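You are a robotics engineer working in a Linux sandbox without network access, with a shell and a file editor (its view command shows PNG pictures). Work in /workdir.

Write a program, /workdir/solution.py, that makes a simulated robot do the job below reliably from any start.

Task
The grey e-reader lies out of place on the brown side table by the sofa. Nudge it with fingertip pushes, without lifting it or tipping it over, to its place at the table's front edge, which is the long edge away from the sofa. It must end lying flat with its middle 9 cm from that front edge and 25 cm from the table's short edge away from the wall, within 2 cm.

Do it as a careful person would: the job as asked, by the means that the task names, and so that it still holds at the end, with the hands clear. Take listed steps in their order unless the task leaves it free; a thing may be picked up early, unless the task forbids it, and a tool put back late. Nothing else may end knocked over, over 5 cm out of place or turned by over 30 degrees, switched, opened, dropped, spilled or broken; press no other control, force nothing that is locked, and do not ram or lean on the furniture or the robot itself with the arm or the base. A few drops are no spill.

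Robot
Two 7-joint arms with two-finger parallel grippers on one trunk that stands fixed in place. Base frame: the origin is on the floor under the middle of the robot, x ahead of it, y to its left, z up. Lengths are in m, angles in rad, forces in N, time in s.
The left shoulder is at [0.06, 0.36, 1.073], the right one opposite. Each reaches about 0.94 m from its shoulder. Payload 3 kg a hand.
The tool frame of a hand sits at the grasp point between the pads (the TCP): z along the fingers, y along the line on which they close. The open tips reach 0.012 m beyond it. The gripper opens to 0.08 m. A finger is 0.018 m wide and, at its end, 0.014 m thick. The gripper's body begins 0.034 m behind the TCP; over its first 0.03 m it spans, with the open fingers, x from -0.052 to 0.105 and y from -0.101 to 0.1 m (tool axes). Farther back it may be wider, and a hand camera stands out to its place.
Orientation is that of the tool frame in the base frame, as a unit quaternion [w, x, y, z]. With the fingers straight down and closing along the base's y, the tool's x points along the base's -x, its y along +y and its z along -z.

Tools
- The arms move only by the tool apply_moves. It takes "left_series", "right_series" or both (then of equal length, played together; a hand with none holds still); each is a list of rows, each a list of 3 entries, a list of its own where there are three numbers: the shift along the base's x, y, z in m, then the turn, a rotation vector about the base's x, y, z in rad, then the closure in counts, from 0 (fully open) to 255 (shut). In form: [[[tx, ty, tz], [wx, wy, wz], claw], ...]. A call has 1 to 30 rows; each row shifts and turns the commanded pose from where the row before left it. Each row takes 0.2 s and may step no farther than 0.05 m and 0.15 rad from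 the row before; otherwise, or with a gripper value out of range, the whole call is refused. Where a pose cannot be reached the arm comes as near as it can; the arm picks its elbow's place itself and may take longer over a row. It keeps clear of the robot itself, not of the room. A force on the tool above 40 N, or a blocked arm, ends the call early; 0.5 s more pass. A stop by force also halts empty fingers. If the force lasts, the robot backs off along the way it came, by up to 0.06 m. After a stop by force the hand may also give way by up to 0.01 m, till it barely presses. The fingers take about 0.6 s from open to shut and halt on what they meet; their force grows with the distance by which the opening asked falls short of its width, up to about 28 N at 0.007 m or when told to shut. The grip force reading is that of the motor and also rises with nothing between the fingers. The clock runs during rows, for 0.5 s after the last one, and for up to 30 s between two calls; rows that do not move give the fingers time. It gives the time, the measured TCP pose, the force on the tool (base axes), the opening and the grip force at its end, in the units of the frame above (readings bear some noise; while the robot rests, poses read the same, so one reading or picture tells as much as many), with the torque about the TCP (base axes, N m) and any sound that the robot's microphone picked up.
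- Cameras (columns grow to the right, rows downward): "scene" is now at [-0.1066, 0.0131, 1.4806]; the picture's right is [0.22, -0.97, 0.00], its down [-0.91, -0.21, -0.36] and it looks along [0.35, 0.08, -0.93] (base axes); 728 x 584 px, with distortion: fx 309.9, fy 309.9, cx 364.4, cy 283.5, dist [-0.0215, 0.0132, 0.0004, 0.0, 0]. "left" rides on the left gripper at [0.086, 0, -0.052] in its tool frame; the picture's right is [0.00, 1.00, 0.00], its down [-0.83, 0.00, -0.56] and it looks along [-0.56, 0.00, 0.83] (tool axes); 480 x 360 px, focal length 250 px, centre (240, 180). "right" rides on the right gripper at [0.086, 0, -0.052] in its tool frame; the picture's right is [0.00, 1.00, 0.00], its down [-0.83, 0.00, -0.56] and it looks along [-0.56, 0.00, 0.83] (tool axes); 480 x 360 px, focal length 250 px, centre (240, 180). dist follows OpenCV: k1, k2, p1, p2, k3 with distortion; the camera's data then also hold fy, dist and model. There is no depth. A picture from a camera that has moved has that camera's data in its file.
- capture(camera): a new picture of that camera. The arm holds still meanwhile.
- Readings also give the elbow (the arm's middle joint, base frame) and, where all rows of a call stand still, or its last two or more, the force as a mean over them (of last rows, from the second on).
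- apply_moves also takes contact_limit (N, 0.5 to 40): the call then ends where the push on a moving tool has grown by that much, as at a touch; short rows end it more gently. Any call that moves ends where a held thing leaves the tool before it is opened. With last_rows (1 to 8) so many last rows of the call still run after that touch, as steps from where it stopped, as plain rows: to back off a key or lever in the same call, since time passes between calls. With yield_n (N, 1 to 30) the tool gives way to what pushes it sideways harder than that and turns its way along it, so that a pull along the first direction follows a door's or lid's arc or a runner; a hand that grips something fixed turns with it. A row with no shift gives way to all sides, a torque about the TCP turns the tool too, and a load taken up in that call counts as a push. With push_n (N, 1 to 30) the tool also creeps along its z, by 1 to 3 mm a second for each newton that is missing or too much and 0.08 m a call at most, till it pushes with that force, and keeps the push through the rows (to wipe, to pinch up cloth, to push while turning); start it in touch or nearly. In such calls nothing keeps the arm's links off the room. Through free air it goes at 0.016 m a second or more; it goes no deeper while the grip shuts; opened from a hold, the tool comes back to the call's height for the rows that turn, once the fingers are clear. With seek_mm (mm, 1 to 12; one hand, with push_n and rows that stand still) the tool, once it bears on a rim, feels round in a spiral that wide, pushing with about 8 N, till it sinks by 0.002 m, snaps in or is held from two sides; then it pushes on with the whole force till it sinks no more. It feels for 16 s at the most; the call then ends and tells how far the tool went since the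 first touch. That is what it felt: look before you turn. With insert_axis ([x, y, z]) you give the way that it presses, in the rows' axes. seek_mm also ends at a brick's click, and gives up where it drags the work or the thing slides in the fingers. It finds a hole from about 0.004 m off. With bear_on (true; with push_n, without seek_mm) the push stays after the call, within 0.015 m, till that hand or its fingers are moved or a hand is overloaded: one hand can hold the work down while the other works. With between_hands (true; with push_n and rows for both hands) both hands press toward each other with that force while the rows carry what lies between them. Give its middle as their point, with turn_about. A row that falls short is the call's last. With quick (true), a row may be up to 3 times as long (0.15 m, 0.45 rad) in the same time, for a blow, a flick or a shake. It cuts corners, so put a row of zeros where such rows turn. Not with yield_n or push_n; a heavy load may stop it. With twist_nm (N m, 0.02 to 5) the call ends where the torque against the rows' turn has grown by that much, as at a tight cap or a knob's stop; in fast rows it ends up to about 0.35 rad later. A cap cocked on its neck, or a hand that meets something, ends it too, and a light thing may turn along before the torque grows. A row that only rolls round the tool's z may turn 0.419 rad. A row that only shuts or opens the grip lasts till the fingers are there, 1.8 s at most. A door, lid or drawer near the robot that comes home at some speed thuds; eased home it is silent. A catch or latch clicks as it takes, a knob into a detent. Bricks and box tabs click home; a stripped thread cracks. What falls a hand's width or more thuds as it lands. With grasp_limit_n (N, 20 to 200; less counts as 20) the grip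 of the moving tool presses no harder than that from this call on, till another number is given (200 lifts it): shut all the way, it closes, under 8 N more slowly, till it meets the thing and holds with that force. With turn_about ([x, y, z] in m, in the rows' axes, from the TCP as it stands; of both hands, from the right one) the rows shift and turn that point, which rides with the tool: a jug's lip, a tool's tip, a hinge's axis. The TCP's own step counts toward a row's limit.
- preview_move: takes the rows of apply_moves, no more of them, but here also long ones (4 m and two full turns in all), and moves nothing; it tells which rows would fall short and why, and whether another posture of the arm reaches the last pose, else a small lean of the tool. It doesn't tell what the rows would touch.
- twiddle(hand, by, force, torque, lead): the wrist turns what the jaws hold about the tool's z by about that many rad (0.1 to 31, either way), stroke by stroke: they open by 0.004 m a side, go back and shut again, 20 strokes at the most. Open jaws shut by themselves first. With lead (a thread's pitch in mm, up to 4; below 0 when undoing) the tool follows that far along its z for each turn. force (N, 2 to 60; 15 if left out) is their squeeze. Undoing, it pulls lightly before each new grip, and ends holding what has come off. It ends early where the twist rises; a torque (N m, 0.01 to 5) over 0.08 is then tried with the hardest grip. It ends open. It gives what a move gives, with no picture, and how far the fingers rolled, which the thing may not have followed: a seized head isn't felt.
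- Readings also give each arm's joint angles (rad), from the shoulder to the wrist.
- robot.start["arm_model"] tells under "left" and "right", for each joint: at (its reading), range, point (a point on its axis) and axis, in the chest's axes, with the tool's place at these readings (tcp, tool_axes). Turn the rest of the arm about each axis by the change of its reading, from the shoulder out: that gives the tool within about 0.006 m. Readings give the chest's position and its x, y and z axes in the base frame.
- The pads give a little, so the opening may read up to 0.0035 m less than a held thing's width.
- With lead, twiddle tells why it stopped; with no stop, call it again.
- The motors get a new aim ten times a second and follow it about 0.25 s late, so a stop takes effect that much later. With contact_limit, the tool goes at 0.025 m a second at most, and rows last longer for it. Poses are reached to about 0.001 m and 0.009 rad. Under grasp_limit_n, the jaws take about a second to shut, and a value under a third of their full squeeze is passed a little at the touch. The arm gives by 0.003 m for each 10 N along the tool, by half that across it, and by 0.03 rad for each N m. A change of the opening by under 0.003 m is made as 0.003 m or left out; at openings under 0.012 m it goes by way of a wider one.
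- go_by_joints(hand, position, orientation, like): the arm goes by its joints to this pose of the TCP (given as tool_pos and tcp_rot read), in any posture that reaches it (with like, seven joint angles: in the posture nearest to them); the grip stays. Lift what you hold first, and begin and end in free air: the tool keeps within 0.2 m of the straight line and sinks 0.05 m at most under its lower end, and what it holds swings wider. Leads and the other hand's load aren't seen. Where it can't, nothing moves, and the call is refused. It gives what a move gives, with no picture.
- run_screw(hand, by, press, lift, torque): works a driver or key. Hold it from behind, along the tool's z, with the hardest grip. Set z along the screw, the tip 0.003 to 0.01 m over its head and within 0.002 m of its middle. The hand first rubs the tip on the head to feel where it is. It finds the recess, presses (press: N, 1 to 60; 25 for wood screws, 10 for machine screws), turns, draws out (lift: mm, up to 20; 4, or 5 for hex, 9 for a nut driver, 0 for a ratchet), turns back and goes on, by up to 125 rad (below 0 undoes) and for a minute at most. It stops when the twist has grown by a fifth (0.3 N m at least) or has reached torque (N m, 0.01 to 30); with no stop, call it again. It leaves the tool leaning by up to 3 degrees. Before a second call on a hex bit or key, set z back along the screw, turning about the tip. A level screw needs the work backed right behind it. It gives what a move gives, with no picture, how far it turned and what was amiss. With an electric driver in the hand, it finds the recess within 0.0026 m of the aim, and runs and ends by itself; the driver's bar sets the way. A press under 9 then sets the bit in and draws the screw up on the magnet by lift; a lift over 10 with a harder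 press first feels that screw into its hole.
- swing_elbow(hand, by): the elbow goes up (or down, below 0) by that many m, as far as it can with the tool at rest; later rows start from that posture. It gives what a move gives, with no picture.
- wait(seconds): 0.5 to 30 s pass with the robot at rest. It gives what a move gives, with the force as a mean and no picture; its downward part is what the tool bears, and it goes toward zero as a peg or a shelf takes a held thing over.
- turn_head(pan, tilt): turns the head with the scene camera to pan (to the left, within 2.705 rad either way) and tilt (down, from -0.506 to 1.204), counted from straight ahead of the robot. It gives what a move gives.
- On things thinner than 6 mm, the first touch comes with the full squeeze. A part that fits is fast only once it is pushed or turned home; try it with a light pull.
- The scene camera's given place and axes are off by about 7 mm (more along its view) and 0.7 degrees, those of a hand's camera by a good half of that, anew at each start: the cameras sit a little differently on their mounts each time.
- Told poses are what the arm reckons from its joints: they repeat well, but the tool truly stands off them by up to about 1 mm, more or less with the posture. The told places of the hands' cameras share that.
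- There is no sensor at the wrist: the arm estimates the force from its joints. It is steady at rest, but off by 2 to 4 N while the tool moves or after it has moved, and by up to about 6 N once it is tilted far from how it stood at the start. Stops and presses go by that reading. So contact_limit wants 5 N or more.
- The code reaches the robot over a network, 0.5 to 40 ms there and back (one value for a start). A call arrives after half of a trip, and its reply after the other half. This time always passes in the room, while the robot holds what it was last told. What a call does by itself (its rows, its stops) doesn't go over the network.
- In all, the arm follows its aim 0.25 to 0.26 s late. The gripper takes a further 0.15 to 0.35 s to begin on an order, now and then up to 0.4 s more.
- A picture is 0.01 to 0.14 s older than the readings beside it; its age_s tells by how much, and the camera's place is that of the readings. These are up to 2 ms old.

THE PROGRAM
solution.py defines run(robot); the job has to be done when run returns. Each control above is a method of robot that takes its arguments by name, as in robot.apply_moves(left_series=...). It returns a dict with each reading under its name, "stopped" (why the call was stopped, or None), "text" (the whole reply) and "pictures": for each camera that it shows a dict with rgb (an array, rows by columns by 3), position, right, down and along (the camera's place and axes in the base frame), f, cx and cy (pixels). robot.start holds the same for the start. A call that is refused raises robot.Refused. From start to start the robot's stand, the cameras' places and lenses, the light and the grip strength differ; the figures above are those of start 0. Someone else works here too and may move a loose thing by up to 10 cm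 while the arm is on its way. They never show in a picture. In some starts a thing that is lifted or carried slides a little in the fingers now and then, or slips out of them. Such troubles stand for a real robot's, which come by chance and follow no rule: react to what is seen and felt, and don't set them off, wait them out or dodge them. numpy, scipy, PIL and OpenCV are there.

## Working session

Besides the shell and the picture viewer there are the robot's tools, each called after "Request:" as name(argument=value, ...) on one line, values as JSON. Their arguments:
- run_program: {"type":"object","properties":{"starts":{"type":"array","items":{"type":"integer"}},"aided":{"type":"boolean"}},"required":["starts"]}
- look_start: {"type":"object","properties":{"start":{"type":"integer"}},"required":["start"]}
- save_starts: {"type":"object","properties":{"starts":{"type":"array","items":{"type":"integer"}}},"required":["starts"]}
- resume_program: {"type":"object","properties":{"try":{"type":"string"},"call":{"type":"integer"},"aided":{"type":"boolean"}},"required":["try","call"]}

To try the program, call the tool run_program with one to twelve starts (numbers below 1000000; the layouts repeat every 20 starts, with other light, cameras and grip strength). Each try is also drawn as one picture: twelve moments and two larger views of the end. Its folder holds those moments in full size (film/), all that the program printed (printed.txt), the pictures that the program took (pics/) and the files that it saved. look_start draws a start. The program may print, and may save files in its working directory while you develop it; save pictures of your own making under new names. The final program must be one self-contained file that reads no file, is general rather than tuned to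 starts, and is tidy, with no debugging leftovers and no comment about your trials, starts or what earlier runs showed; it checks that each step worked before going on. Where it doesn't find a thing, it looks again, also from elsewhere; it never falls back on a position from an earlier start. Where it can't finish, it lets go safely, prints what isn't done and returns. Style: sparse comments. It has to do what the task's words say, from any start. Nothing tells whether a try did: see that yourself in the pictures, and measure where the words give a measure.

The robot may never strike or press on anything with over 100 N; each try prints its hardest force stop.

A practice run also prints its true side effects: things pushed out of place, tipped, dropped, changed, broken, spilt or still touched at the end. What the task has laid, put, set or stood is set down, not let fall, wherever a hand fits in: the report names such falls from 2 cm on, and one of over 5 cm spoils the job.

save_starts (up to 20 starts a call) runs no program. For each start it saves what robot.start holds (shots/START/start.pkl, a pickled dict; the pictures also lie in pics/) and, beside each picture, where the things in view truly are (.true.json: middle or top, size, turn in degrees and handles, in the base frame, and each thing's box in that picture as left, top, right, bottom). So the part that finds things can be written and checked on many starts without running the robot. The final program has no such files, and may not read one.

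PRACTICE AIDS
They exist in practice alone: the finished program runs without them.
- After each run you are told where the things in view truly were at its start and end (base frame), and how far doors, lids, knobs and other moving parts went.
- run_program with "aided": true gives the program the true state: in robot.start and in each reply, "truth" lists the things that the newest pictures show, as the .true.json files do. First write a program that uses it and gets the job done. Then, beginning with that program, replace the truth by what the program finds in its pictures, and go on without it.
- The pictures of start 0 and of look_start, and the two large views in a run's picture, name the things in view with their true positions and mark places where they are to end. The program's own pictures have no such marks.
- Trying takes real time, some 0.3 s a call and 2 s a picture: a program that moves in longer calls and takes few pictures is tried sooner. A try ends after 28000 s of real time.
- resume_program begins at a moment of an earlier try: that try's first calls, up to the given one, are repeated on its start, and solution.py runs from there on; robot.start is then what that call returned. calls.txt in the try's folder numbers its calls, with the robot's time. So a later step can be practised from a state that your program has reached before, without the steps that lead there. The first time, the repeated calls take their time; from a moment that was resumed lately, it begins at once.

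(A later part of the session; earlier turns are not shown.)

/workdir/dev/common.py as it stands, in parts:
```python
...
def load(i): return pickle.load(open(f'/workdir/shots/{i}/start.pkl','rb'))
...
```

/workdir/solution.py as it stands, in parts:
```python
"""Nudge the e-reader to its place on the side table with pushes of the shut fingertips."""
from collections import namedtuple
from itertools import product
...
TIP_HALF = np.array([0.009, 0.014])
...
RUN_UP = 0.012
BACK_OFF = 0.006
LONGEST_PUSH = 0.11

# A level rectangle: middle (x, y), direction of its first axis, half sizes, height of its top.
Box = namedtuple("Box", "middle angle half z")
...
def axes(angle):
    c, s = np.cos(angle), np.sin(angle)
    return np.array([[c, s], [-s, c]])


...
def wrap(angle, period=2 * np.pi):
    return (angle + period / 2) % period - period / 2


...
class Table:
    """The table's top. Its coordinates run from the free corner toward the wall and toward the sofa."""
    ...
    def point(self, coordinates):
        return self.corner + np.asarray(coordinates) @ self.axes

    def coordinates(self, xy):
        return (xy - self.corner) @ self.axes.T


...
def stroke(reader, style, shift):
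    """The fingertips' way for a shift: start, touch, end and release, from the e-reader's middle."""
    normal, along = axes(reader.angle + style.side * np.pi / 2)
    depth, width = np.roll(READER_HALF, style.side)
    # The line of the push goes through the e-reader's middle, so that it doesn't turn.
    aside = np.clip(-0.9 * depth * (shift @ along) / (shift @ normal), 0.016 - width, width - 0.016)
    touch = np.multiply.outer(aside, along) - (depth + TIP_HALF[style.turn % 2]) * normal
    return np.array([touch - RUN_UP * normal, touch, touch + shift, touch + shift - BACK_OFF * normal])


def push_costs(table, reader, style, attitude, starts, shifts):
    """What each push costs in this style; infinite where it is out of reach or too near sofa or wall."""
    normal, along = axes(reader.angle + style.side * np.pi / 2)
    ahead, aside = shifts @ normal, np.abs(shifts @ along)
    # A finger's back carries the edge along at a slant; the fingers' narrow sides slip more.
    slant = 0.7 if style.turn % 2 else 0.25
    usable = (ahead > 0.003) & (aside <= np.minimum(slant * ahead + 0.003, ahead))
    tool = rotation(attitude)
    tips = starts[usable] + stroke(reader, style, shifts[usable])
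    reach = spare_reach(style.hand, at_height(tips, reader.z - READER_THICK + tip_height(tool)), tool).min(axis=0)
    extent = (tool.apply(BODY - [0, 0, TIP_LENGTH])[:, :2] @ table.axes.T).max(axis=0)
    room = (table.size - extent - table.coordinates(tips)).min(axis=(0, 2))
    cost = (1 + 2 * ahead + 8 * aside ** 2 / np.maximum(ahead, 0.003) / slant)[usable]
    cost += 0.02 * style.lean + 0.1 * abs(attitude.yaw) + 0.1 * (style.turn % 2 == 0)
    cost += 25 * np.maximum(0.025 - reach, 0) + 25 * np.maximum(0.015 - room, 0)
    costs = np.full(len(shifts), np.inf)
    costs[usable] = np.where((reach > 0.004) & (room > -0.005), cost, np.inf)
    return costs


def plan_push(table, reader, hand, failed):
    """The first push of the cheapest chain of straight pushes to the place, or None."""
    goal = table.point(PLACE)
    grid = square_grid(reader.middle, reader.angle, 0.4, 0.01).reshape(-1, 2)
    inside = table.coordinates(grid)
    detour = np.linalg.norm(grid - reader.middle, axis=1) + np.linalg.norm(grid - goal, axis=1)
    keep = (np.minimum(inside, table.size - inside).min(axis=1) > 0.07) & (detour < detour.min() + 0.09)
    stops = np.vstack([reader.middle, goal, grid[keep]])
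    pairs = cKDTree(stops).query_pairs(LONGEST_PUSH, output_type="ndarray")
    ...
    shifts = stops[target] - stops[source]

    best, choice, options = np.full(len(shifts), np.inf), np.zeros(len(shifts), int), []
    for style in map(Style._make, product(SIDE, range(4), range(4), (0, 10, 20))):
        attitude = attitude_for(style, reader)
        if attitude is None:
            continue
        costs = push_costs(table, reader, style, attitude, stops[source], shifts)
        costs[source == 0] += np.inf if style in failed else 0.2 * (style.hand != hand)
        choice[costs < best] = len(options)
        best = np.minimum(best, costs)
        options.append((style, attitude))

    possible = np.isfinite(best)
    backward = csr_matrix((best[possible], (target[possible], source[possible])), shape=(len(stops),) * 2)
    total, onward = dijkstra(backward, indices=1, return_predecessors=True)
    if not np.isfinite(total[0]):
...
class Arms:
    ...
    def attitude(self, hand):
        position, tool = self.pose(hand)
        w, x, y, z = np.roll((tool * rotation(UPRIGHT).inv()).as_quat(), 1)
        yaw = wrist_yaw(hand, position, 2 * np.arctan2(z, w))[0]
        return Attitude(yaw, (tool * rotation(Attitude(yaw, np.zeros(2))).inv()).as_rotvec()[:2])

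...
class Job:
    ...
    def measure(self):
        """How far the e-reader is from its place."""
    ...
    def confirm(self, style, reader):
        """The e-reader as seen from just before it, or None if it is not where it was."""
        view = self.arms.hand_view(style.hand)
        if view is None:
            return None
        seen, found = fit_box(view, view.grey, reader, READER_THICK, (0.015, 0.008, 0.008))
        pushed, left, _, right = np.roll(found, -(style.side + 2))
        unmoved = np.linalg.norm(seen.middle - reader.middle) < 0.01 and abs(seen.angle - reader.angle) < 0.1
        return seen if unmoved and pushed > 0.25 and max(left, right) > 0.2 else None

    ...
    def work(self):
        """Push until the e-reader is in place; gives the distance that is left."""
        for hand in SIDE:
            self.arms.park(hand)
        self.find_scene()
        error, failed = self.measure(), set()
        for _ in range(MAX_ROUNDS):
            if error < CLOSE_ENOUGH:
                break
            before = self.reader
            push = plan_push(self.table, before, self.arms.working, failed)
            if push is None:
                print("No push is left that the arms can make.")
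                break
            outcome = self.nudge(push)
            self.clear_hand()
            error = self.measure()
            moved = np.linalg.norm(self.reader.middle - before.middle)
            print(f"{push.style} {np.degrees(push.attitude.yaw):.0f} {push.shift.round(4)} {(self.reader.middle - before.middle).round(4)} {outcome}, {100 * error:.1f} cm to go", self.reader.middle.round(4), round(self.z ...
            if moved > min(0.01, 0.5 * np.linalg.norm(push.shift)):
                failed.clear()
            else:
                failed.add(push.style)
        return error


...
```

Request:
run_program(starts=[1,2,3,4,5,6,7,8,9,10,11,12])

```text
start 1: the program ran to its end; ended at 105 s after 56 calls; force stops 0; side effects: none; picture: runs/009_start1/film.png
truly, at the start (base frame, m): e-reader middle [0.651, -0.014, 0.554], turned -110.0 degrees
truly, at the end (base frame, m): e-reader middle [0.696, 0.138, 0.554], turned -110.0 degrees
Style(hand='right', side=3, turn=3, lean=0) -20 [0.0252 0.0973] [-0.0025 -0.0597] moved, 21.8 cm to go [ 0.6452 -0.0737] 0.55 [0.6901 0.1398] [0.543 0.378] 28.6
Style(hand='right', side=3, turn=3, lean=0) -19 [0.0169 0.0788] [0.0186 0.0773] pushed, 13.7 cm to go [0.6638 0.0036] 0.55 [0.6893 0.1385] [0.538 0.375] 54.0
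Style(hand='right', side=3, turn=3, lean=0) -19 [0.0138 0.0694] [0.0163 0.0711] pushed, 6.5 cm to go [0.6801 0.0747] 0.55 [0.6873 0.1395] [0.54  0.376] 76.9
Style(hand='left', side=3, turn=3, lean=0) -20 [0.0071 0.0648] [0.0133 0.0632] pushed, 0.4 cm to go [0.6934 0.1379] 0.55 [0.6893 0.139 ] [0.54  0.375] 105.3
Done: the e-reader's middle is 9.4 cm from the front edge and 25.2 cm from the short edge.

start 2: the program ran to its end; ended at 63 s after 36 calls; force stops 0; side effects: none; picture: runs/009_start2/film.png
truly, at the start (base frame, m): e-reader middle [0.615, 0.021, 0.554], turned -110.0 degrees
truly, at the end (base frame, m): e-reader middle [0.658, 0.175, 0.554], turned -110.0 degrees
Style(hand='left', side=3, turn=3, lean=0) -20 [0.0251 0.0973] [0.0281 0.0954] pushed, 5.9 cm to go [0.6436 0.1174] 0.55 [0.656  0.1751] [0.545 0.378] 41.4
Style(hand='left', side=3, turn=3, lean=0) -20 [0.0125 0.0577] [0.0154 0.0587] pushed, 0.3 cm to go [0.659  0.1761] 0.55 [0.6559 0.1749] [0.545 0.378] 63.1
Done: the e-reader's middle is 9.1 cm from the front edge and 25.3 cm from the short edge.

start 3: the program ran to its end; ended at 62 s after 36 calls; force stops 0; side effects: none; picture: runs/009_start3/film.png
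truly, at the start (base frame, m): e-reader middle [0.615, -0.049, 0.554], turned -110.0 degrees
truly, at the end (base frame, m): e-reader middle [0.658, 0.105, 0.554], turned -110.0 degrees
Style(hand='right', side=3, turn=3, lean=0) -20 [0.0249 0.0974] [0.0288 0.0982] pushed, 5.8 cm to go [0.6433 0.0502] 0.5496 [0.656  0.1064] [0.546 0.378] 40.8
Style(hand='right', side=3, turn=3, lean=0) -20 [0.0128 0.0561] [0.0154 0.0568] pushed, 0.3 cm to go [0.6586 0.107 ] 0.5496 [0.656  0.1057] [0.545 0.378] 62.3
Done: the e-reader's middle is 9.1 cm from the front edge and 25.3 cm from the short edge.

start 4: the program ran to its end; ended at 62 s after 36 calls; force stops 0; side effects: none; picture: runs/009_start4/film.png
truly, at the start (base frame, m): e-reader middle [0.58, -0.085, 0.554], turned -110.0 degrees
truly, at the end (base frame, m): e-reader middle [0.623, 0.069, 0.554], turned -110.0 degrees
Style(hand='right', side=3, turn=3, lean=0) -20 [0.0252 0.0973] [0.0274 0.0969] pushed, 5.8 cm to go [0.6088 0.0108] 0.5504 [0.6226 0.0674] [0.544 0.378] 40.4
Style(hand='right', side=3, turn=3, lean=0) -20 [0.0139 0.0566] [0.0164 0.0571] pushed, 0.3 cm to go [0.6252 0.0679] 0.5504 [0.6227 0.0674] [0.545 0.379] 62.4
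Done: the e-reader's middle is 9.1 cm from the front edge and 25.2 cm from the short edge.

start 5: the program ran to its end; ended at 126 s after 66 calls; force stops 0; side effects: none; picture: runs/009_start5/film.png
truly, at the start (base frame, m): e-reader middle [0.651, -0.014, 0.554], turned -110.0 degrees
truly, at the end (base frame, m): e-reader middle [0.694, 0.139, 0.554], turned -111.0 degrees
Style(hand='right', side=3, turn=3, lean=0) -20 [0.0246 0.0974] [0.055  0.0551] moved, 10.0 cm to go [0.7041 0.0412] 0.5496 [0.6904 0.1401] [0.543 0.378] 28.8
Style(hand='left', side=3, turn=3, lean=10) -21 [-0.0137  0.0989] [0.0014 0.0983] pushed, 1.7 cm to go [0.7054 0.1395] 0.5496 [0.6888 0.1424] [0.547 0.378] 59.3
Style(hand='left', side=0, turn=0, lean=20) -201 [-0.0166  0.0029] [ 0.001  -0.0005] moved, 1.7 cm to go [0.7064 0.139 ] 0.5496 [0.6894 0.1419] [0.548 0.379] 84.7
Style(hand='left', side=1, turn=1, lean=0) -21 [-0.0166 -0.015 ] [-0.0146 -0.018 ] pushed, 2.1 cm to go [0.6918 0.121 ] 0.5496 [0.6891 0.1422] [0.547 0.379] 106.2
Style(hand='left', side=3, turn=3, lean=0) -22 [-0.0027  0.0212] [0.002  0.0213] pushed, 0.4 cm to go [0.6938 0.1423] 0.5496 [0.6894 0.1419] [0.548 0.379] 126.4
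Done: the e-reader's middle is 9.3 cm from the front edge and 25.3 cm from the short edge.

start 6: the program ran to its end; ended at 110 s after 58 calls; force stops 0; side effects: none; picture: runs/009_start6/film.png
truly, at the start (base frame, m): e-reader middle [0.615, 0.021, 0.554], turned -110.0 degrees
truly, at the end (base frame, m): e-reader middle [0.655, 0.176, 0.554], turned -109.0 degrees
Style(hand='left', side=3, turn=3, lean=0) -20 [0.0246 0.0974] [ 0.0486 -0.0503] moved, 20.5 cm to go [ 0.6638 -0.0284] 0.5512 [0.657 0.176] [0.543 0.377] 29.1
Style(hand='right', side=3, turn=3, lean=0) -20 [-0.0036  0.1076] [0.0061 0.1044] pushed, 10.0 cm to go [0.6699 0.076 ] 0.5512 [0.6571 0.1754] [0.544 0.377] 59.1
Style(hand='left', side=3, turn=3, lean=0) -20 [-0.0128  0.0994] [-0.0012  0.0988] pushed, 1.2 cm to go [0.6687 0.1747] 0.5512 [0.6571 0.1758] [0.543 0.377] 89.7
Style(hand='left', side=0, turn=2, lean=0) -19 [-0.0116  0.0011] [-0.0141  0.0024] pushed, 0.3 cm to go [0.6547 0.1771] 0.5512 [0.6573 0.1756] [0.543 0.377] 110.0
Done: the e-reader's middle is 8.7 cm from the front edge and 24.9 cm from the short edge.

start 7: the program ran to its end; ended at 121 s after 69 calls; force stops 0; side effects: none; picture: runs/009_start7/film.png
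truly, at the start (base frame, m): e-reader middle [0.615, -0.049, 0.554], turned -110.0 degrees
truly, at the end (base frame, m): e-reader middle [0.655, 0.106, 0.554], turned -111.0 degrees
Style(hand='right', side=3, turn=3, lean=0) -20 [0.0254 0.0972] [0.0631 0.0422] moved, 11.3 cm to go [ 0.6763 -0.0085] 0.5512 [0.6554 0.1028] [0.541 0.377] 28.6
Style(hand='right', side=3, turn=3, lean=0) -21 [-0.018   0.0926] [0.0009 0.0888] pushed, 3.1 cm to go [0.6772 0.0803] 0.5512 [0.6559 0.1022] [0.54  0.377] 52.3
Style(hand='left', side=1, turn=1, lean=0) -22 [-0.0203 -0.0242] [-0.0172 -0.0238] pushed, 4.9 cm to go [0.66   0.0565] 0.5512 [0.6562 0.1053] [0.542 0.376] 78.5
Style(hand='left', side=3, turn=3, lean=0) -22 [-0.0038  0.0488] [0.0033 0.0474] pushed, 0.8 cm to go [0.6633 0.1039] 0.5512 [0.6558 0.1049] [0.542 0.376] 99.9
Style(hand='left', side=0, turn=3, lean=10) 69 [-0.0075  0.001 ] [-0.0087  0.0033] pushed, 0.2 cm to go [0.6545 0.1072] 0.5512 [0.656  0.1052] [0.542 0.376] 120.9
Done: the e-reader's middle is 8.8 cm from the front edge and 25.0 cm from the short edge.

start 8: the program ran to its end; ended at 96 s after 55 calls; force stops 0; side effects: none; picture: runs/009_start8/film.png
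truly, at the start (base frame, m): e-reader middle [0.58, -0.085, 0.554], turned -110.0 degrees
truly, at the end (base frame, m): e-reader middle [0.623, 0.068, 0.554], turned -110.0 degrees
truly, parts that move: lounge light switch turns from -10 (shut) to 10 (open) degrees: -10 at the start, -10 to -10 on the way, -10 at the end
Style(hand='right', side=3, turn=3, lean=0) -20 [0.0241 0.0976] [-0.0539  0.0019] moved, 17.8 cm to go [ 0.5259 -0.0818] 0.5505 [0.6194 0.0702] [0.545 0.377] 29.4
Style(hand='right', side=3, turn=3, lean=0) -20 [0.0492 0.078 ] [0.0465 0.0817] pushed, 8.5 cm to go [ 5.724e-01 -1.000e-04] 0.5505 [0.6199 0.07  ] [0.545 0.378] 52.9
Style(hand='right', side=3, turn=3, lean=0) -19 [0.0475 0.0701] [0.0423 0.0746] pushed, 0.7 cm to go [0.6146 0.0745] 0.5505 [0.6196 0.0699] [0.545 0.377] 75.9
Style(hand='right', side=2, turn=1, lean=0) 71 [ 0.005  -0.0046] [ 0.0081 -0.0045] pushed, 0.3 cm to go [0.6228 0.07  ] 0.5505 [0.6198 0.0701] [0.545 0.378] 96.5
Done: the e-reader's middle is 9.2 cm from the front edge and 25.2 cm from the short edge.

start 9: the program ran to its end; ended at 69 s after 38 calls; force stops 0; side effects: none; picture: runs/009_start9/film.png
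truly, at the start (base frame, m): e-reader middle [0.651, -0.014, 0.554], turned -110.0 degrees
truly, at the end (base frame, m): e-reader middle [0.694, 0.137, 0.554], turned -111.0 degrees
Style(hand='right', side=3, turn=3, lean=0) -20 [0.0254 0.0972] [0.0283 0.0988] pushed, 5.7 cm to go [0.6795 0.0865] 0.5488 [0.693  0.1414] [0.546 0.378] 42.0
Style(hand='left', side=3, turn=3, lean=0) -21 [0.0135 0.0549] [0.0119 0.048 ] pushed, 0.2 cm to go [0.6913 0.1345] 0.5488 [0.6913 0.137 ] [0.537 0.375] 68.7
Done: the e-reader's middle is 9.2 cm from the front edge and 24.8 cm from the short edge.

start 10: the program ran to its end; ended at 64 s after 36 calls; force stops 0; side effects: none; picture: runs/009_start10/film.png
truly, at the start (base frame, m): e-reader middle [0.615, 0.021, 0.554], turned -110.0 degrees
truly, at the end (base frame, m): e-reader middle [0.657, 0.173, 0.554], turned -111.0 degrees
Style(hand='left', side=3, turn=3, lean=0) -20 [0.0255 0.0972] [0.0297 0.0969] pushed, 5.7 cm to go [0.644  0.1175] 0.5496 [0.6552 0.1735] [0.545 0.378] 41.7
Style(hand='left', side=3, turn=3, lean=0) -21 [0.0112 0.056 ] [0.014  0.0561] pushed, 0.3 cm to go [0.6581 0.1736] 0.5496 [0.6551 0.174 ] [0.545 0.378] 63.5
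Done: the e-reader's middle is 9.2 cm from the front edge and 25.2 cm from the short edge.

start 11: the program ran to its end; ended at 124 s after 69 calls; force stops 0; side effects: none; picture: runs/009_start11/film.png
truly, at the start (base frame, m): e-reader middle [0.615, -0.049, 0.554], turned -110.0 degrees
truly, at the end (base frame, m): e-reader middle [0.653, 0.104, 0.554], turned -112.0 degrees
Style(hand='right', side=3, turn=3, lean=0) -20 [0.0248 0.0974] [0.0718 0.0183] moved, 13.9 cm to go [ 0.6872 -0.0288] 0.5501 [0.6566 0.1068] [0.545 0.377] 29.6
Style(hand='right', side=3, turn=3, lean=0) -20 [-0.025   0.1052] [-0.0033  0.1   ] pushed, 4.5 cm to go [0.6839 0.0712] 0.5501 [0.6564 0.1066] [0.546 0.377] 53.6
Style(hand='left', side=3, turn=3, lean=0) -21 [0.0025 0.0632] [0.0104 0.062 ] pushed, 4.8 cm to go [0.6943 0.1332] 0.5501 [0.6561 0.1047] [0.546 0.379] 81.5
Style(hand='left', side=1, turn=1, lean=0) -21 [-0.0382 -0.0286] [-0.0316 -0.0336] pushed, 0.8 cm to go [0.6627 0.0996] 0.5501 [0.6561 0.1048] [0.546 0.379] 104.1
Style(hand='left', side=0, turn=2, lean=10) -22 [-0.0065  0.0052] [-0.008   0.0052] pushed, 0.2 cm to go [0.6547 0.1048] 0.5501 [0.6563 0.1045] [0.546 0.379] 124.4
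Done: the e-reader's middle is 8.9 cm from the front edge and 24.9 cm from the short edge.

start 12: the program ran to its end; ended at 67 s after 37 calls; force stops 0; side effects: none; picture: runs/009_start12/film.png
truly, at the start (base frame, m): e-reader middle [0.651, -0.014, 0.554], turned -110.0 degrees
truly, at the end (base frame, m): e-reader middle [0.691, 0.14, 0.554], turned -109.0 degrees
Style(hand='right', side=3, turn=3, lean=0) -20 [0.0248 0.0974] [0.0285 0.1009] pushed, 5.4 cm to go [0.6753 0.0881] 0.5501 [0.6862 0.1414] [0.545 0.379] 40.5
Style(hand='left', side=3, turn=3, lean=0) -20 [0.0109 0.0533] [0.0161 0.0508] pushed, 0.2 cm to go [0.6914 0.1389] 0.5501 [0.6918 0.1371] [0.543 0.379] 66.8
Done: the e-reader's middle is 8.8 cm from the front edge and 25.1 cm from the short edge.
```

```bash
cd /workdir && cat runs/009_start5/calls.txt | tr '\n' ';'; ls runs/009_start5/pics/*.png; python3 - <<'E'
import glob
from PIL import Image, ImageDraw
fs=sorted(f for f in glob.glob('runs/009_start5/pics/*.png') if 'scene' not in f and '000_' not in f)
W=4
im=Image.new('RGB',(W*400,((len(fs)+W-1)//W)*300))
for i,f in enumerate(fs):
    p=Image.open(f).resize((400,300)); ImageDraw.Draw(p).text((4,4),f.split('/')[-1],fill=(255,255,0)); im.paste(p,(i%W*400,i//W*300))
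im.save('dev/sheet.png')
E
```

```text
1 1.0 s apply_moves;2 2.7 s apply_moves;3 4.1 s apply_moves;4 5.9 s apply_moves;5 7.0 s turn_head;6 7.0 s capture;7 12.7 s apply_moves;8 12.7 s capture;9 15.3 s apply_moves;10 15.3 s capture;11 17.1 s apply_moves;12 17.1 s capture;13 19.7 s apply_moves;14 19.7 s preview_move;15 25.4 s apply_moves;16 25.4 s capture;17 26.7 s apply_moves;18 28.8 s apply_moves;19 28.8 s capture;20 32.8 s apply_moves;21 37.3 s apply_moves;22 37.3 s preview_move;23 37.3 s capture;24 43.8 s apply_moves;25 43.8 s capture;26 49.2 s apply_moves;27 49.2 s capture;28 50.3 s apply_moves;29 54.9 s apply_moves;30 55.8 s apply_moves;31 57.4 s apply_moves;32 59.3 s apply_moves;33 59.3 s capture;34 66.0 s apply_moves;35 66.0 s preview_move;36 71.7 s apply_moves;37 71.7 s capture;38 77.0 s apply_moves;39 77.0 s capture;40 78.6 s apply_moves;41 84.7 s apply_moves;42 84.7 s capture;43 87.3 s apply_moves;44 87.3 s preview_move;45 93.3 s apply_moves;46 93.3 s capture;47 99.0 s apply_moves;48 99.0 s capture;49 100.2 s apply_moves;50 101.7 s apply_moves;51 102.6 s apply_moves;52 104.1 s apply_moves;53 106.2 s apply_moves;54 106.2 s capture;55 108.5 s apply_moves;56 108.5 s preview_move;57 114.2 s apply_moves;58 114.2 s capture;59 119.4 s apply_moves;60 119.4 s capture;61 120.5 s apply_moves;62 122.1 s apply_moves;63 123.0 s apply_moves;64 124.5 s apply_moves;65 126.4 s apply_moves;66 126.4 s capture;runs/009_start5/pics/000_left.png
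runs/009_start5/pics/000_right.png
runs/009_start5/pics/000_scene.png
runs/009_start5/pics/007_scene.png
runs/009_start5/pics/010_right.png
runs/009_start5/pics/012_right.png
runs/009_start5/pics/014_right.png
runs/009_start5/pics/020_right.png
runs/009_start5/pics/023_right.png
runs/009_start5/pics/028_left.png
runs/009_start5/pics/031_left.png
runs/009_start5/pics/034_left.png
runs/009_start5/pics/041_left.png
runs/009_start5/pics/047_left.png
runs/009_start5/pics/050_left.png
runs/009_start5/pics/054_left.png
runs/009_start5/pics/059_left.png
runs/009_start5/pics/062_left.png
runs/009_start5/pics/069_left.png
runs/009_start5/pics/074_left.png
runs/009_start5/pics/076_left.png
runs/009_start5/pics/083_left.png
```

View /workdir/dev/sheet.png

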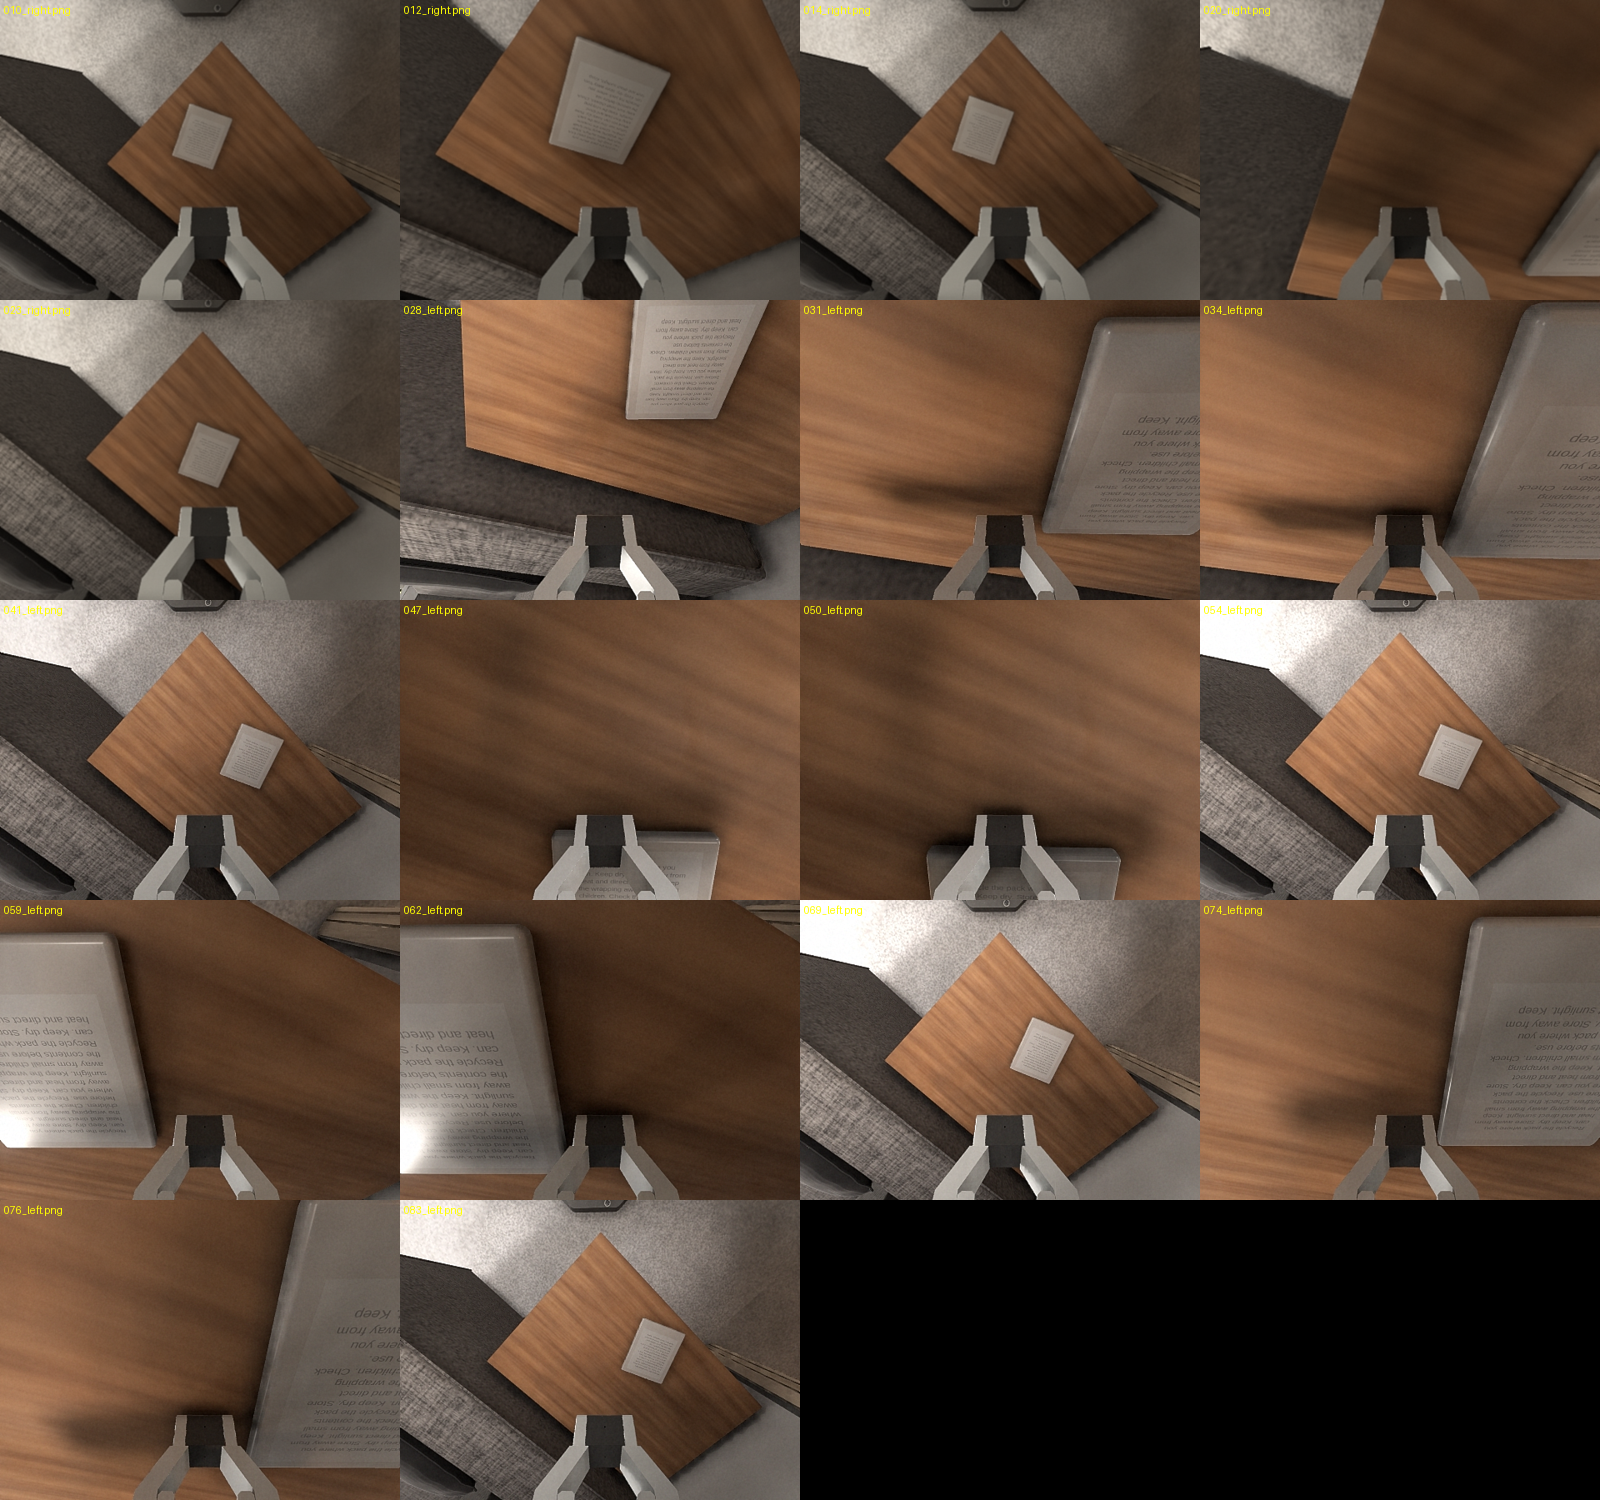

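View /workdir/runs/009_start5/film.png

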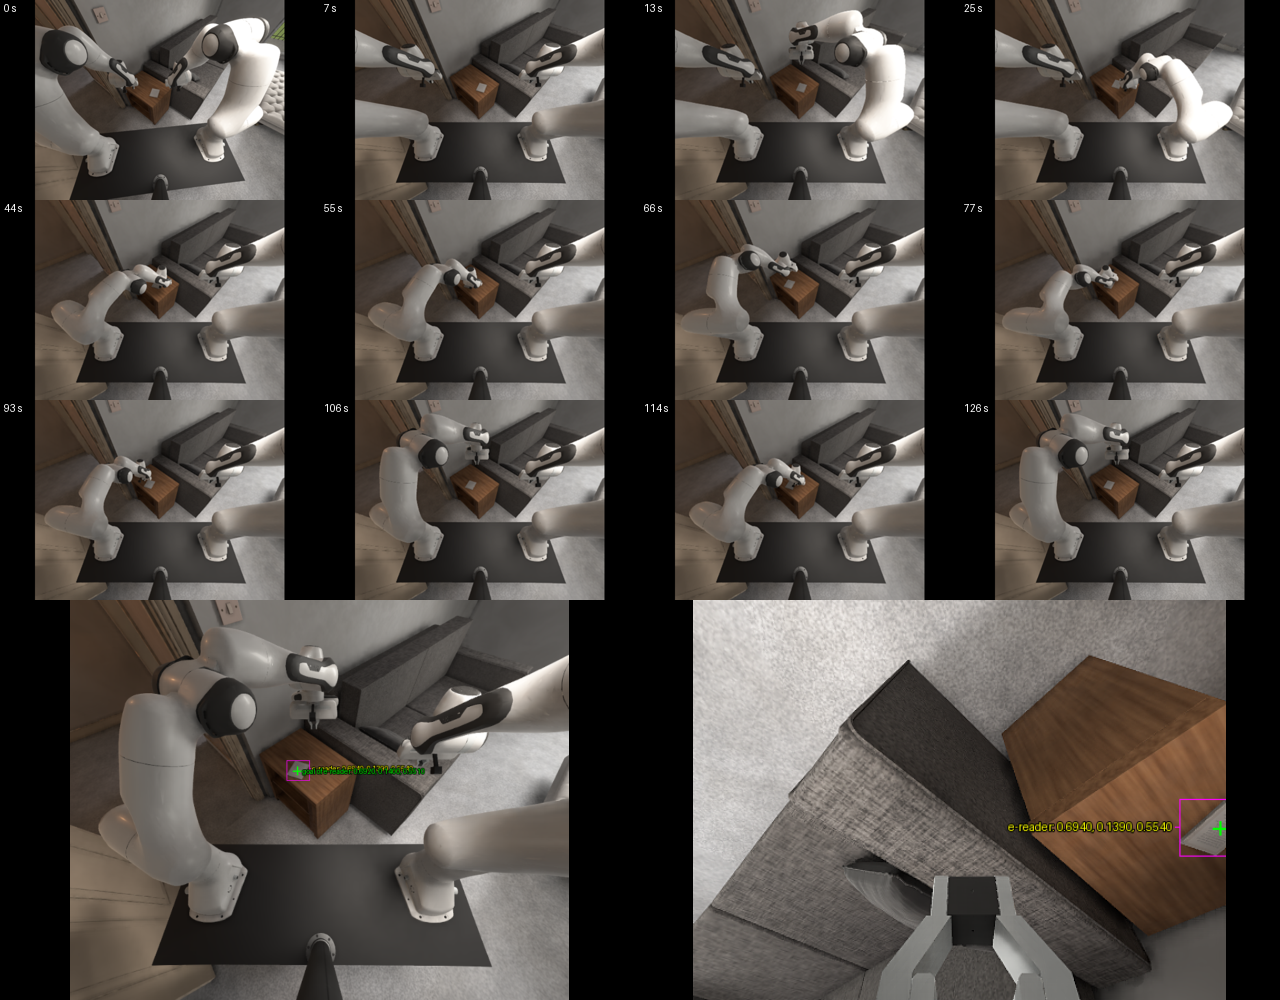

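```bash
cd /workdir && cp solution.py dev/v1.py && python3 - <<'E'
s=open('solution.py').read()
def rep(a,b):
    global s
    assert s.count(a)==1,(s.count(a),a)
    s=s.replace(a,b)
rep("from collections import namedtuple","from collections import Counter, namedtuple")
rep("LONGEST_PUSH = 0.11\n","LONGEST_PUSH = 0.11\nSLIP = 0.4  # of the finger along the edge, for each metre that the e-reader goes sideways\n")
rep('''    # The line of the push goes through the e-reader's middle, so that it doesn't turn.
    aside = np.clip(-0.9 * depth * (shift @ along) / (shift @ normal), 0.016 - width, width - 0.016)
    touch = np.multiply.outer(aside, along) - (depth + TIP_HALF[style.turn % 2]) * normal
    return np.array([touch - RUN_UP * normal, touch, touch + shift, touch + shift - BACK_OFF * normal])
''','''    ahead, aside = shift @ normal, shift @ along
    # Halfway, the line of the push goes through the e-reader's middle, so that it doesn't turn.
    offset = np.clip(-aside * (depth / ahead + SLIP / 2), 0.018 - width, width - 0.018)
    touch = np.multiply.outer(offset, along) - (depth + TIP_HALF[style.turn % 2]) * normal
    end = touch + shift + np.multiply.outer(SLIP * aside, along)
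    return np.array([touch - RUN_UP * normal, touch, end, end - BACK_OFF * normal])
''')
rep('''    slant = 0.7 if style.turn % 2 else 0.25
    usable = (ahead > 0.003) & (aside <= np.minimum(slant * ahead + 0.003, ahead))
''','''    slant = 0.4 if style.turn % 2 else 0.15
    usable = (ahead > 0.003) & (aside <= np.minimum(slant * ahead + 0.003, ahead))
''')
rep("def plan_push(table, reader, hand, failed):","def plan_push(table, reader, hand, failures):")
rep("costs[source == 0] += np.inf if style in failed else 0.2 * (style.hand != hand)","costs[source == 0] += 2 * failures[style] + 0.2 * (style.hand != hand)")
rep("pushed > 0.25 and max(left, right) > 0.2","pushed > 0.25 and left + right > 0.1")
rep("error, failed = self.measure(), set()","error, failures = self.measure(), Counter()")
rep("self.arms.working, failed)","self.arms.working, failures)")
rep("failed.clear()","failures.clear()")
rep("failed.add(push.style)","failures[push.style] += 1")
open('solution.py','w').write(s)
E
cat > dev/cover.py <<'E'
import sys,time; sys.path.insert(0,'/workdir')
import numpy as np, solution as S
from collections import Counter
from multiprocessing import Pool
a=np.array([1,1])/2**.5;b=np.array([1,-1])/2**.5
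ST={0:(0.58,-0.085),1:(0.651,-0.014),2:(0.615,0.021),3:(0.615,-0.049)}
def sim(arg):
    k,ang,r=arg
    rng=np.random.default_rng(abs(hash(arg))%9999)
    c0=np.array(ST[k]); O=c0+[0.041,0.154]-0.25*a-0.09*b
    T=S.Table(S.Box(O+0.271*a+0.188*b,np.pi/4,np.array([0.271,0.188]),0.55))
    c=c0+r*np.array([np.cos(np.radians(ang)),np.sin(np.radians(ang))]); hand='right'; out=[]; t=time.time()
    co=T.coordinates(c)
    for i in range(12):
        if np.linalg.norm(c-T.point(S.PLACE))<S.CLOSE_ENOUGH: return f'{arg} {co.round(2)} ok {len(out)} '+' '.join(out)+' %.1fs'%((time.time()-t)/max(1,len(out)))
        R=S.Box(c,np.radians(-20),S.READER_HALF,0.559)
        p=S.plan_push(T,R,hand,Counter())
        if p is None: break
        n,tt=S.axes(R.angle+p.style.side*np.pi/2)
        ah=p.shift@n+0.0015; lim=(0.4 if p.style.turn%2 else 0.15)*ah
        asd=np.clip((0.72 if p.style.turn%2 else 0.4)*(1+S.SLIP)*(p.shift@tt),-lim,lim)
        c=c+ah*n+asd*tt+rng.normal(0,0.0015,2); hand=p.style.hand
        out.append('%s%d/y%d/l%d(%d,%d)'%(hand[0],p.style.side,np.degrees(p.attitude.yaw).round(),p.style.lean,1000*p.shift@n,1000*p.shift@tt))
    return f'{arg} {co.round(2)} FAIL {np.linalg.norm(c-T.point(S.PLACE)):.3f} '+' '.join(out)
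if __name__=='__main__':
    args=[(k,0,0) for k in ST]+[(k,ang,0.1) for k in ST for ang in range(-180,180,20)]
    with Pool(2) as P:
        for l in P.imap(sim,args): print(l,flush=True)
E
nproc; time OMP_NUM_THREADS=1 python3 dev/cover.py
```

```text
2
(0, 0, 0) [0.11 0.17] ok 2 r1/y-20/l0(100,9) r1/y-20/l0(57,5) 0.3s
(1, 0, 0) [0.11 0.17] ok 2 r1/y-20/l0(100,9) l1/y-20/l0(58,2) 0.3s
(2, 0, 0) [0.11 0.17] ok 2 r1/y-20/l0(100,9) l1/y-20/l0(60,2) 0.3s
(3, 0, 0) [0.11 0.17] ok 2 r1/y-20/l0(100,9) r1/y-20/l0(55,3) 0.3s
(0, -180, 0.1) [0.04 0.1 ] ok 3 r1/y-20/l0(100,-40) r0/y70/l0(29,0) r1/y-20/l0(90,-8) 0.2s
(0, -160, 0.1) [0.02 0.13] ok 3 r1/y-20/l0(109,0) r0/y70/l0(59,9) r1/y-20/l0(103,-2) 0.3s
(0, -140, 0.1) [0.01 0.16] ok 3 r1/y-20/l0(70,-9) r1/y-20/l0(69,-9) r1/y-20/l0(101,-14) 0.4s
(0, -120, 0.1) [0.02 0.2 ] ok 3 r1/y-20/l0(100,0) r1/y-20/l0(50,0) r1/y-20/l0(107,-5) 0.4s
(0, -100, 0.1) [0.03 0.23] ok 3 r1/y-20/l0(79,10) r1/y-20/l0(90,10) r1/y-20/l0(83,8) 0.5s
(0, -80, 0.1) [0.05 0.25] ok 3 r1/y-20/l0(80,19) r1/y-20/l0(70,20) r1/y-20/l0(90,24) 0.4s
(0, -60, 0.1) [0.09 0.27] ok 3 r1/y-20/l0(100,0) r1/y-20/l0(99,40) r2/y70/l10(51,-15) 0.5s
(0, -40, 0.1) [0.12 0.27] ok 3 r1/y-20/l0(90,10) r2/y-20/l10(89,-9) r1/y-20/l0(94,8) 0.5s
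(0, -20, 0.1) [0.15 0.26] ok 3 r1/y-20/l0(60,9) r2/y-20/l10(100,0) r1/y-20/l0(98,5) 0.4s
(0, 0, 0.1) [0.18 0.24] ok 2 r1/y-20/l0(99,40) r2/y70/l10(70,-29) 0.4s
(0, 20, 0.1) [0.2  0.21] ok 2 r2/y-20/l10(89,-9) r1/y-20/l0(88,0) 0.3s
(0, 40, 0.1) [0.21 0.18] ok 2 r2/y70/l10(60,-9) r1/y-20/l0(65,3) 0.2s
(0, 60, 0.1) [0.21 0.14] ok 2 r2/y70/l0(30,-9) r1/y-20/l0(48,-3) 0.1s
(0, 80, 0.1) [0.19 0.11] ok 1 r1/y-20/l0(60,-3) 0.1s
(0, 100, 0.1) [0.17 0.09] ok 2 r0/y70/l0(29,0) r1/y-20/l0(72,-3) 0.1s
(0, 120, 0.1) [0.14 0.07] ok 2 r0/y70/l0(60,0) r1/y-20/l0(96,0) 0.2s
(0, 140, 0.1) [0.1  0.07] ok 2 r0/y70/l0(80,20) r1/y-20/l0(102,2) 0.2s
(0, 160, 0.1) [0.07 0.08] ok 3 r0/y70/l0(80,0) r1/y-20/l0(50,0) r1/y-20/l0(104,-4) 0.3s
(1, -180, 0.1) [0.04 0.1 ] ok 2 r1/y-20/l0(100,-40) l1/y-20/l0(88,-36) 0.3s
(1, -160, 0.1) [0.02 0.13] ok 3 r1/y-20/l0(100,0) r0/y70/l0(59,20) l1/y-20/l0(100,2) 0.3s
(1, -140, 0.1) [0.01 0.16] ok 3 r1/y-20/l0(69,-9) r1/y-20/l0(69,-9) l1/y-20/l0(103,-19) 0.4s
(1, -120, 0.1) [0.02 0.2 ] ok 3 r1/y-20/l0(80,0) r1/y-20/l0(70,0) l1/y-20/l0(109,-4) 0.4s
(1, -100, 0.1) [0.03 0.23] ok 3 r1/y-20/l0(79,10) r1/y-20/l0(90,10) l1/y-20/l0(87,12) 0.4s
(1, -80, 0.1) [0.05 0.25] ok 3 r1/y-20/l0(80,19) r1/y-20/l0(100,29) l1/y-20/l0(62,11) 0.5s
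(1, -60, 0.1) [0.09 0.27] ok 3 r1/y-20/l10(50,19) r1/y-20/l0(70,29) r1/y-20/l10(100,42) 0.6s
(1, -40, 0.1) [0.12 0.27] ok 4 r1/y-20/l10(100,29) l3/y-200/l20(49,-19) r1/y-20/l10(99,40) l1/y-20/l0(39,12) 0.5s
(1, -20, 0.1) [0.15 0.26] ok 5 r1/y-20/l10(70,29) l1/y-200/l20(100,20) l3/y-200/l20(69,-29) l1/y-20/l10(90,30) l3/y-20/l0(30,-6) 0.3s
(1, 0, 0.1) [0.18 0.24] ok 5 r1/y-20/l10(50,19) l1/y-200/l20(80,19) l3/y-20/l10(59,-20) l1/y-20/l10(99,29) l3/y-20/l0(48,-13) 0.3s
(1, 20, 0.1) [0.2  0.21] ok 4 l3/y-200/l20(50,-10) r1/y-20/l10(99,40) l1/y-20/l10(89,30) l3/y-20/l0(46,-9) 0.4s
(1, 40, 0.1) [0.21 0.18] ok 3 l3/y-20/l10(49,-19) r1/y-20/l10(89,30) l1/y-20/l0(33,12) 0.3s
(1, 60, 0.1) [0.21 0.14] ok 2 l1/y-20/l10(89,20) l3/y-20/l0(30,-10) 0.2s
(1, 80, 0.1) [0.19 0.11] ok 1 l1/y-20/l0(60,-3) 0.2s
(1, 100, 0.1) [0.17 0.09] ok 2 r0/y70/l0(29,0) l1/y-20/l0(71,-5) 0.2s
(1, 120, 0.1) [0.14 0.07] ok 2 r0/y70/l0(60,0) l1/y-20/l0(94,2) 0.2s
(1, 140, 0.1) [0.1  0.07] ok 2 r0/y70/l0(80,20) l1/y-20/l0(102,3) 0.3s
(1, 160, 0.1) [0.07 0.08] ok 4 r0/y70/l0(80,0) r1/y-20/l0(50,0) r1/y-20/l0(10,0) l1/y-20/l0(100,-2) 0.4s
(2, -180, 0.1) [0.04 0.1 ] ok 3 r1/y-20/l0(100,-40) r0/y70/l0(40,0) l1/y-20/l0(92,0) 0.3s
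(2, -160, 0.1) [0.02 0.13] ok 3 r1/y-20/l0(100,0) r0/y70/l0(60,19) l1/y-20/l0(102,0) 0.3s
(2, -140, 0.1) [0.01 0.16] ok 3 r1/y-20/l0(69,-9) r1/y-20/l0(69,-9) l1/y-20/l0(100,-15) 0.4s
(2, -120, 0.1) [0.02 0.2 ] ok 3 r1/y-20/l0(100,0) r1/y-20/l0(50,0) l1/y-20/l0(102,-4) 0.5s
(2, -100, 0.1) [0.03 0.23] ok 3 r1/y-20/l0(79,10) r1/y-20/l0(79,10) l1/y-20/l0(89,14) 0.5s
(2, -80, 0.1) [0.05 0.25] ok 3 r1/y-20/l0(80,19) r1/y-20/l0(80,19) l1/y-20/l0(81,22) 0.5s
(2, -60, 0.1) [0.09 0.27] ok 4 r1/y-20/l10(50,19) r1/y-20/l0(70,29) l1/y-20/l0(100,20) l2/y70/l10(24,1) 0.5s
(2, -40, 0.1) [0.12 0.27] ok 3 r1/y-20/l10(100,29) l1/y-20/l10(89,30) l2/y-20/l10(47,0) 0.5s
(2, -20, 0.1) [0.15 0.26] ok 3 r1/y-20/l10(79,30) l1/y-20/l10(80,30) l2/y-20/l10(53,5) 0.5s
(2, 0, 0.1) [0.18 0.24] ok 4 r1/y-20/l10(50,19) l1/y-20/l10(69,20) l2/y-200/l20(70,-2) l0/y70/l0(5,3) 0.4s
(2, 20, 0.1) [0.2  0.21] ok 2 l1/y-20/l10(89,20) l2/y-200/l20(71,-3) 0.4s
(2, 40, 0.1) [0.21 0.18] ok 2 l1/y-20/l0(70,20) l2/y-20/l10(43,0) 0.3s
(2, 60, 0.1) [0.21 0.14] ok 2 l3/y-20/l0(30,-10) l1/y-20/l0(91,19) 0.2s
(2, 80, 0.1) [0.19 0.11] ok 1 l1/y-20/l0(60,-3) 0.2s
(2, 100, 0.1) [0.17 0.09] ok 2 r0/y70/l0(29,0) l1/y-20/l0(71,-3) 0.2s
(2, 120, 0.1) [0.14 0.07] ok 2 r0/y70/l0(60,0) l1/y-20/l0(95,0) 0.2s
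(2, 140, 0.1) [0.1  0.07] ok 2 r0/y70/l0(80,20) l1/y-20/l0(104,4) 0.3s
(2, 160, 0.1) [0.07 0.08] ok 3 r0/y70/l0(80,0) r1/y-20/l0(50,0) l1/y-20/l0(108,-4) 0.3s
(3, -180, 0.1) [0.04 0.1 ] ok 2 r1/y-20/l0(100,-40) r1/y-20/l0(90,-37) 0.3s
(3, -160, 0.1) [0.02 0.13] ok 3 r1/y-20/l0(100,0) r0/y70/l0(59,20) r1/y-20/l0(101,0) 0.3s
(3, -140, 0.1) [0.01 0.16] ok 3 r1/y-20/l0(69,-9) r1/y-20/l0(80,-9) r1/y-20/l0(90,-13) 0.4s
(3, -120, 0.1) [0.02 0.2 ] ok 3 r1/y-20/l0(100,0) r1/y-20/l0(50,0) r1/y-20/l0(101,-1) 0.5s
(3, -100, 0.1) [0.03 0.23] ok 3 r1/y-20/l0(79,10) r1/y-20/l0(79,10) r1/y-20/l0(93,15) 0.5s
(3, -80, 0.1) [0.05 0.25] ok 3 r1/y-20/l0(80,19) r1/y-20/l0(80,19) r1/y-20/l0(83,20) 0.5s
(3, -60, 0.1) [0.09 0.27] ok 5 r1/y-20/l10(50,19) r1/y-20/l0(99,40) r1/y-20/l0(20,10) r1/y-20/l0(59,20) l3/y-20/l0(7,-3) 0.4s
(3, -40, 0.1) [0.12 0.27] ok 3 r1/y-20/l0(89,20) r1/y-20/l10(99,40) l2/y-200/l20(48,-2) 0.5s
(3, -20, 0.1) [0.15 0.26] ok 5 r1/y-20/l0(50,10) r1/y-20/l10(99,40) l1/y-20/l10(59,20) l1/y-20/l0(39,10) l3/y-20/l0(93,-31) 0.4s
(3, 0, 0.1) [0.18 0.24] ok 5 r1/y-20/l10(99,40) r1/y-20/l10(20,10) l1/y-20/l10(50,19) l1/y-20/l0(39,10) l3/y-20/l0(84,-26) 0.2s
(3, 20, 0.1) [0.2  0.21] ok 2 r1/y-20/l10(99,40) l2/y-200/l20(47,8) 0.3s
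(3, 40, 0.1) [0.21 0.18] ok 2 r1/y-20/l10(70,29) l2/y-200/l20(35,0) 0.2s
(3, 60, 0.1) [0.21 0.14] ok 2 r1/y-20/l0(70,29) l3/y-20/l0(13,0) 0.1s
(3, 80, 0.1) [0.19 0.11] ok 1 r1/y-20/l0(60,-3) 0.1s
(3, 100, 0.1) [0.17 0.09] ok 2 r0/y70/l0(29,0) r1/y-20/l0(69,-5) 0.2s
(3, 120, 0.1) [0.14 0.07] ok 2 r0/y70/l0(60,0) r1/y-20/l0(94,0) 0.2s
(3, 140, 0.1) [0.1  0.07] ok 2 r0/y70/l0(80,20) r1/y-20/l0(102,2) 0.2s
(3, 160, 0.1) [0.07 0.08] ok 3 r0/y70/l0(80,0) r1/y-20/l0(50,0) r1/y-20/l0(103,0) 0.3s
real	0m37.397s
user	1m6.224s
sys	0m5.214s
```

```bash
cd /workdir && cp solution.py dev/sol.py && cat > dev/mk.py <<'E'
"""mk.py '{start: (angle, radius)}' -> solution.py = dev/sol.py + harness"""
import sys,pickle,numpy as np
cases=eval(sys.argv[1])
tab=[(list(map(float,pickle.load(open(f'/workdir/shots/{i}/start.pkl','rb'))['left_tool_pos'])),c) for i,c in cases.items()]
src=open('/workdir/dev/sol.py').read()+f'''

CASES={tab!r}
'''+'''
class Spy:
    def __init__(self, robot):
        self.r=robot; self.start=robot.start; self.Refused=robot.Refused; self.last=robot.start; self.truth=None; self.n=0
    def __getattr__(self, name):
        def call(**k):
            out=getattr(self.r,name)(**k); self.n+=1
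            if name=='apply_moves':
                self.last=out
                h='left' if 'left_series' in k else 'right'
                f=np.linalg.norm(out[h+'_contact_force'])
                if out['stopped'] or f>7: print('   !!',self.n,h,out['stopped'],np.round(out[h+'_tool_pos'],4),out[h+'_contact_force'])
            if name=='preview_move' and 'fall short' in out['text']: print('   !! preview',out['text'][:200])
            return out
        return call
_run=run
def run(robot):
    global PLACE, CLOSE_ENOUGH
    ang,r=min(CASES,key=lambda c:np.linalg.norm(np.array(c[0])-robot.start['left_tool_pos']))[1]
    spy=Spy(robot)
    keep=PLACE,CLOSE_ENOUGH
    PLACE=np.array([0.112,0.170])+r*np.array([np.cos(np.radians(ang-45)),-np.sin(np.radians(ang-45))]); CLOSE_ENOUGH=0.012
    print('SETUP',ang,PLACE.round(3))
    import builtins
    g=globals(); g['print']=lambda *a: builtins.print('      ',*a) if '!!' in str(a[0]) or 'one:' in str(a[0]) else None
    _run(spy)
    del g['print']
    PLACE,CLOSE_ENOUGH=keep
    spy.start=spy.last
    print('REAL from call',spy.n)
    _run(spy)
'''
open('/workdir/solution.py','w').write(src)
E
python3 - <<'E'
s=open('/workdir/dev/sol.py').read()
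import re
i=s.index('            print(f"{push.style}'); j=s.index('\n',i)
s=s[:i]+'''            print(f"{tuple(push.style)} y{np.degrees(push.attitude.yaw):.0f} {(1e3 * push.shift).round()} {(1e3 * (self.reader.middle - before.middle)).round()} {outcome}, {100 * error:.1f} to go", self.reader.middle.round(3), round(np.degrees(wrap(self.reader.angle, np.pi))), round(self.z, 4), self.table.point(PLACE).round(3))'''+s[j:]
open('/workdir/dev/sol.py','w').write(s)
E
python3 dev/mk.py '{0:(-140,0.075),1:(-20,0.1),2:(0,0.1),3:(-20,0.1),4:(-45,0.1),5:(20,0.1),6:(-50,0.1),7:(140,0.1),8:(180,0.09),9:(-60,0.1),10:(40,0.1),12:(-110,0.085)}' && tail -42 solution.py | head -5 | cut -c1-200
```

```text
        try:
            job.clear_hand()
        except (Trouble, robot.Refused) as trouble:
            print(f"The hand is not clear of the table: {trouble}.")
        return
```

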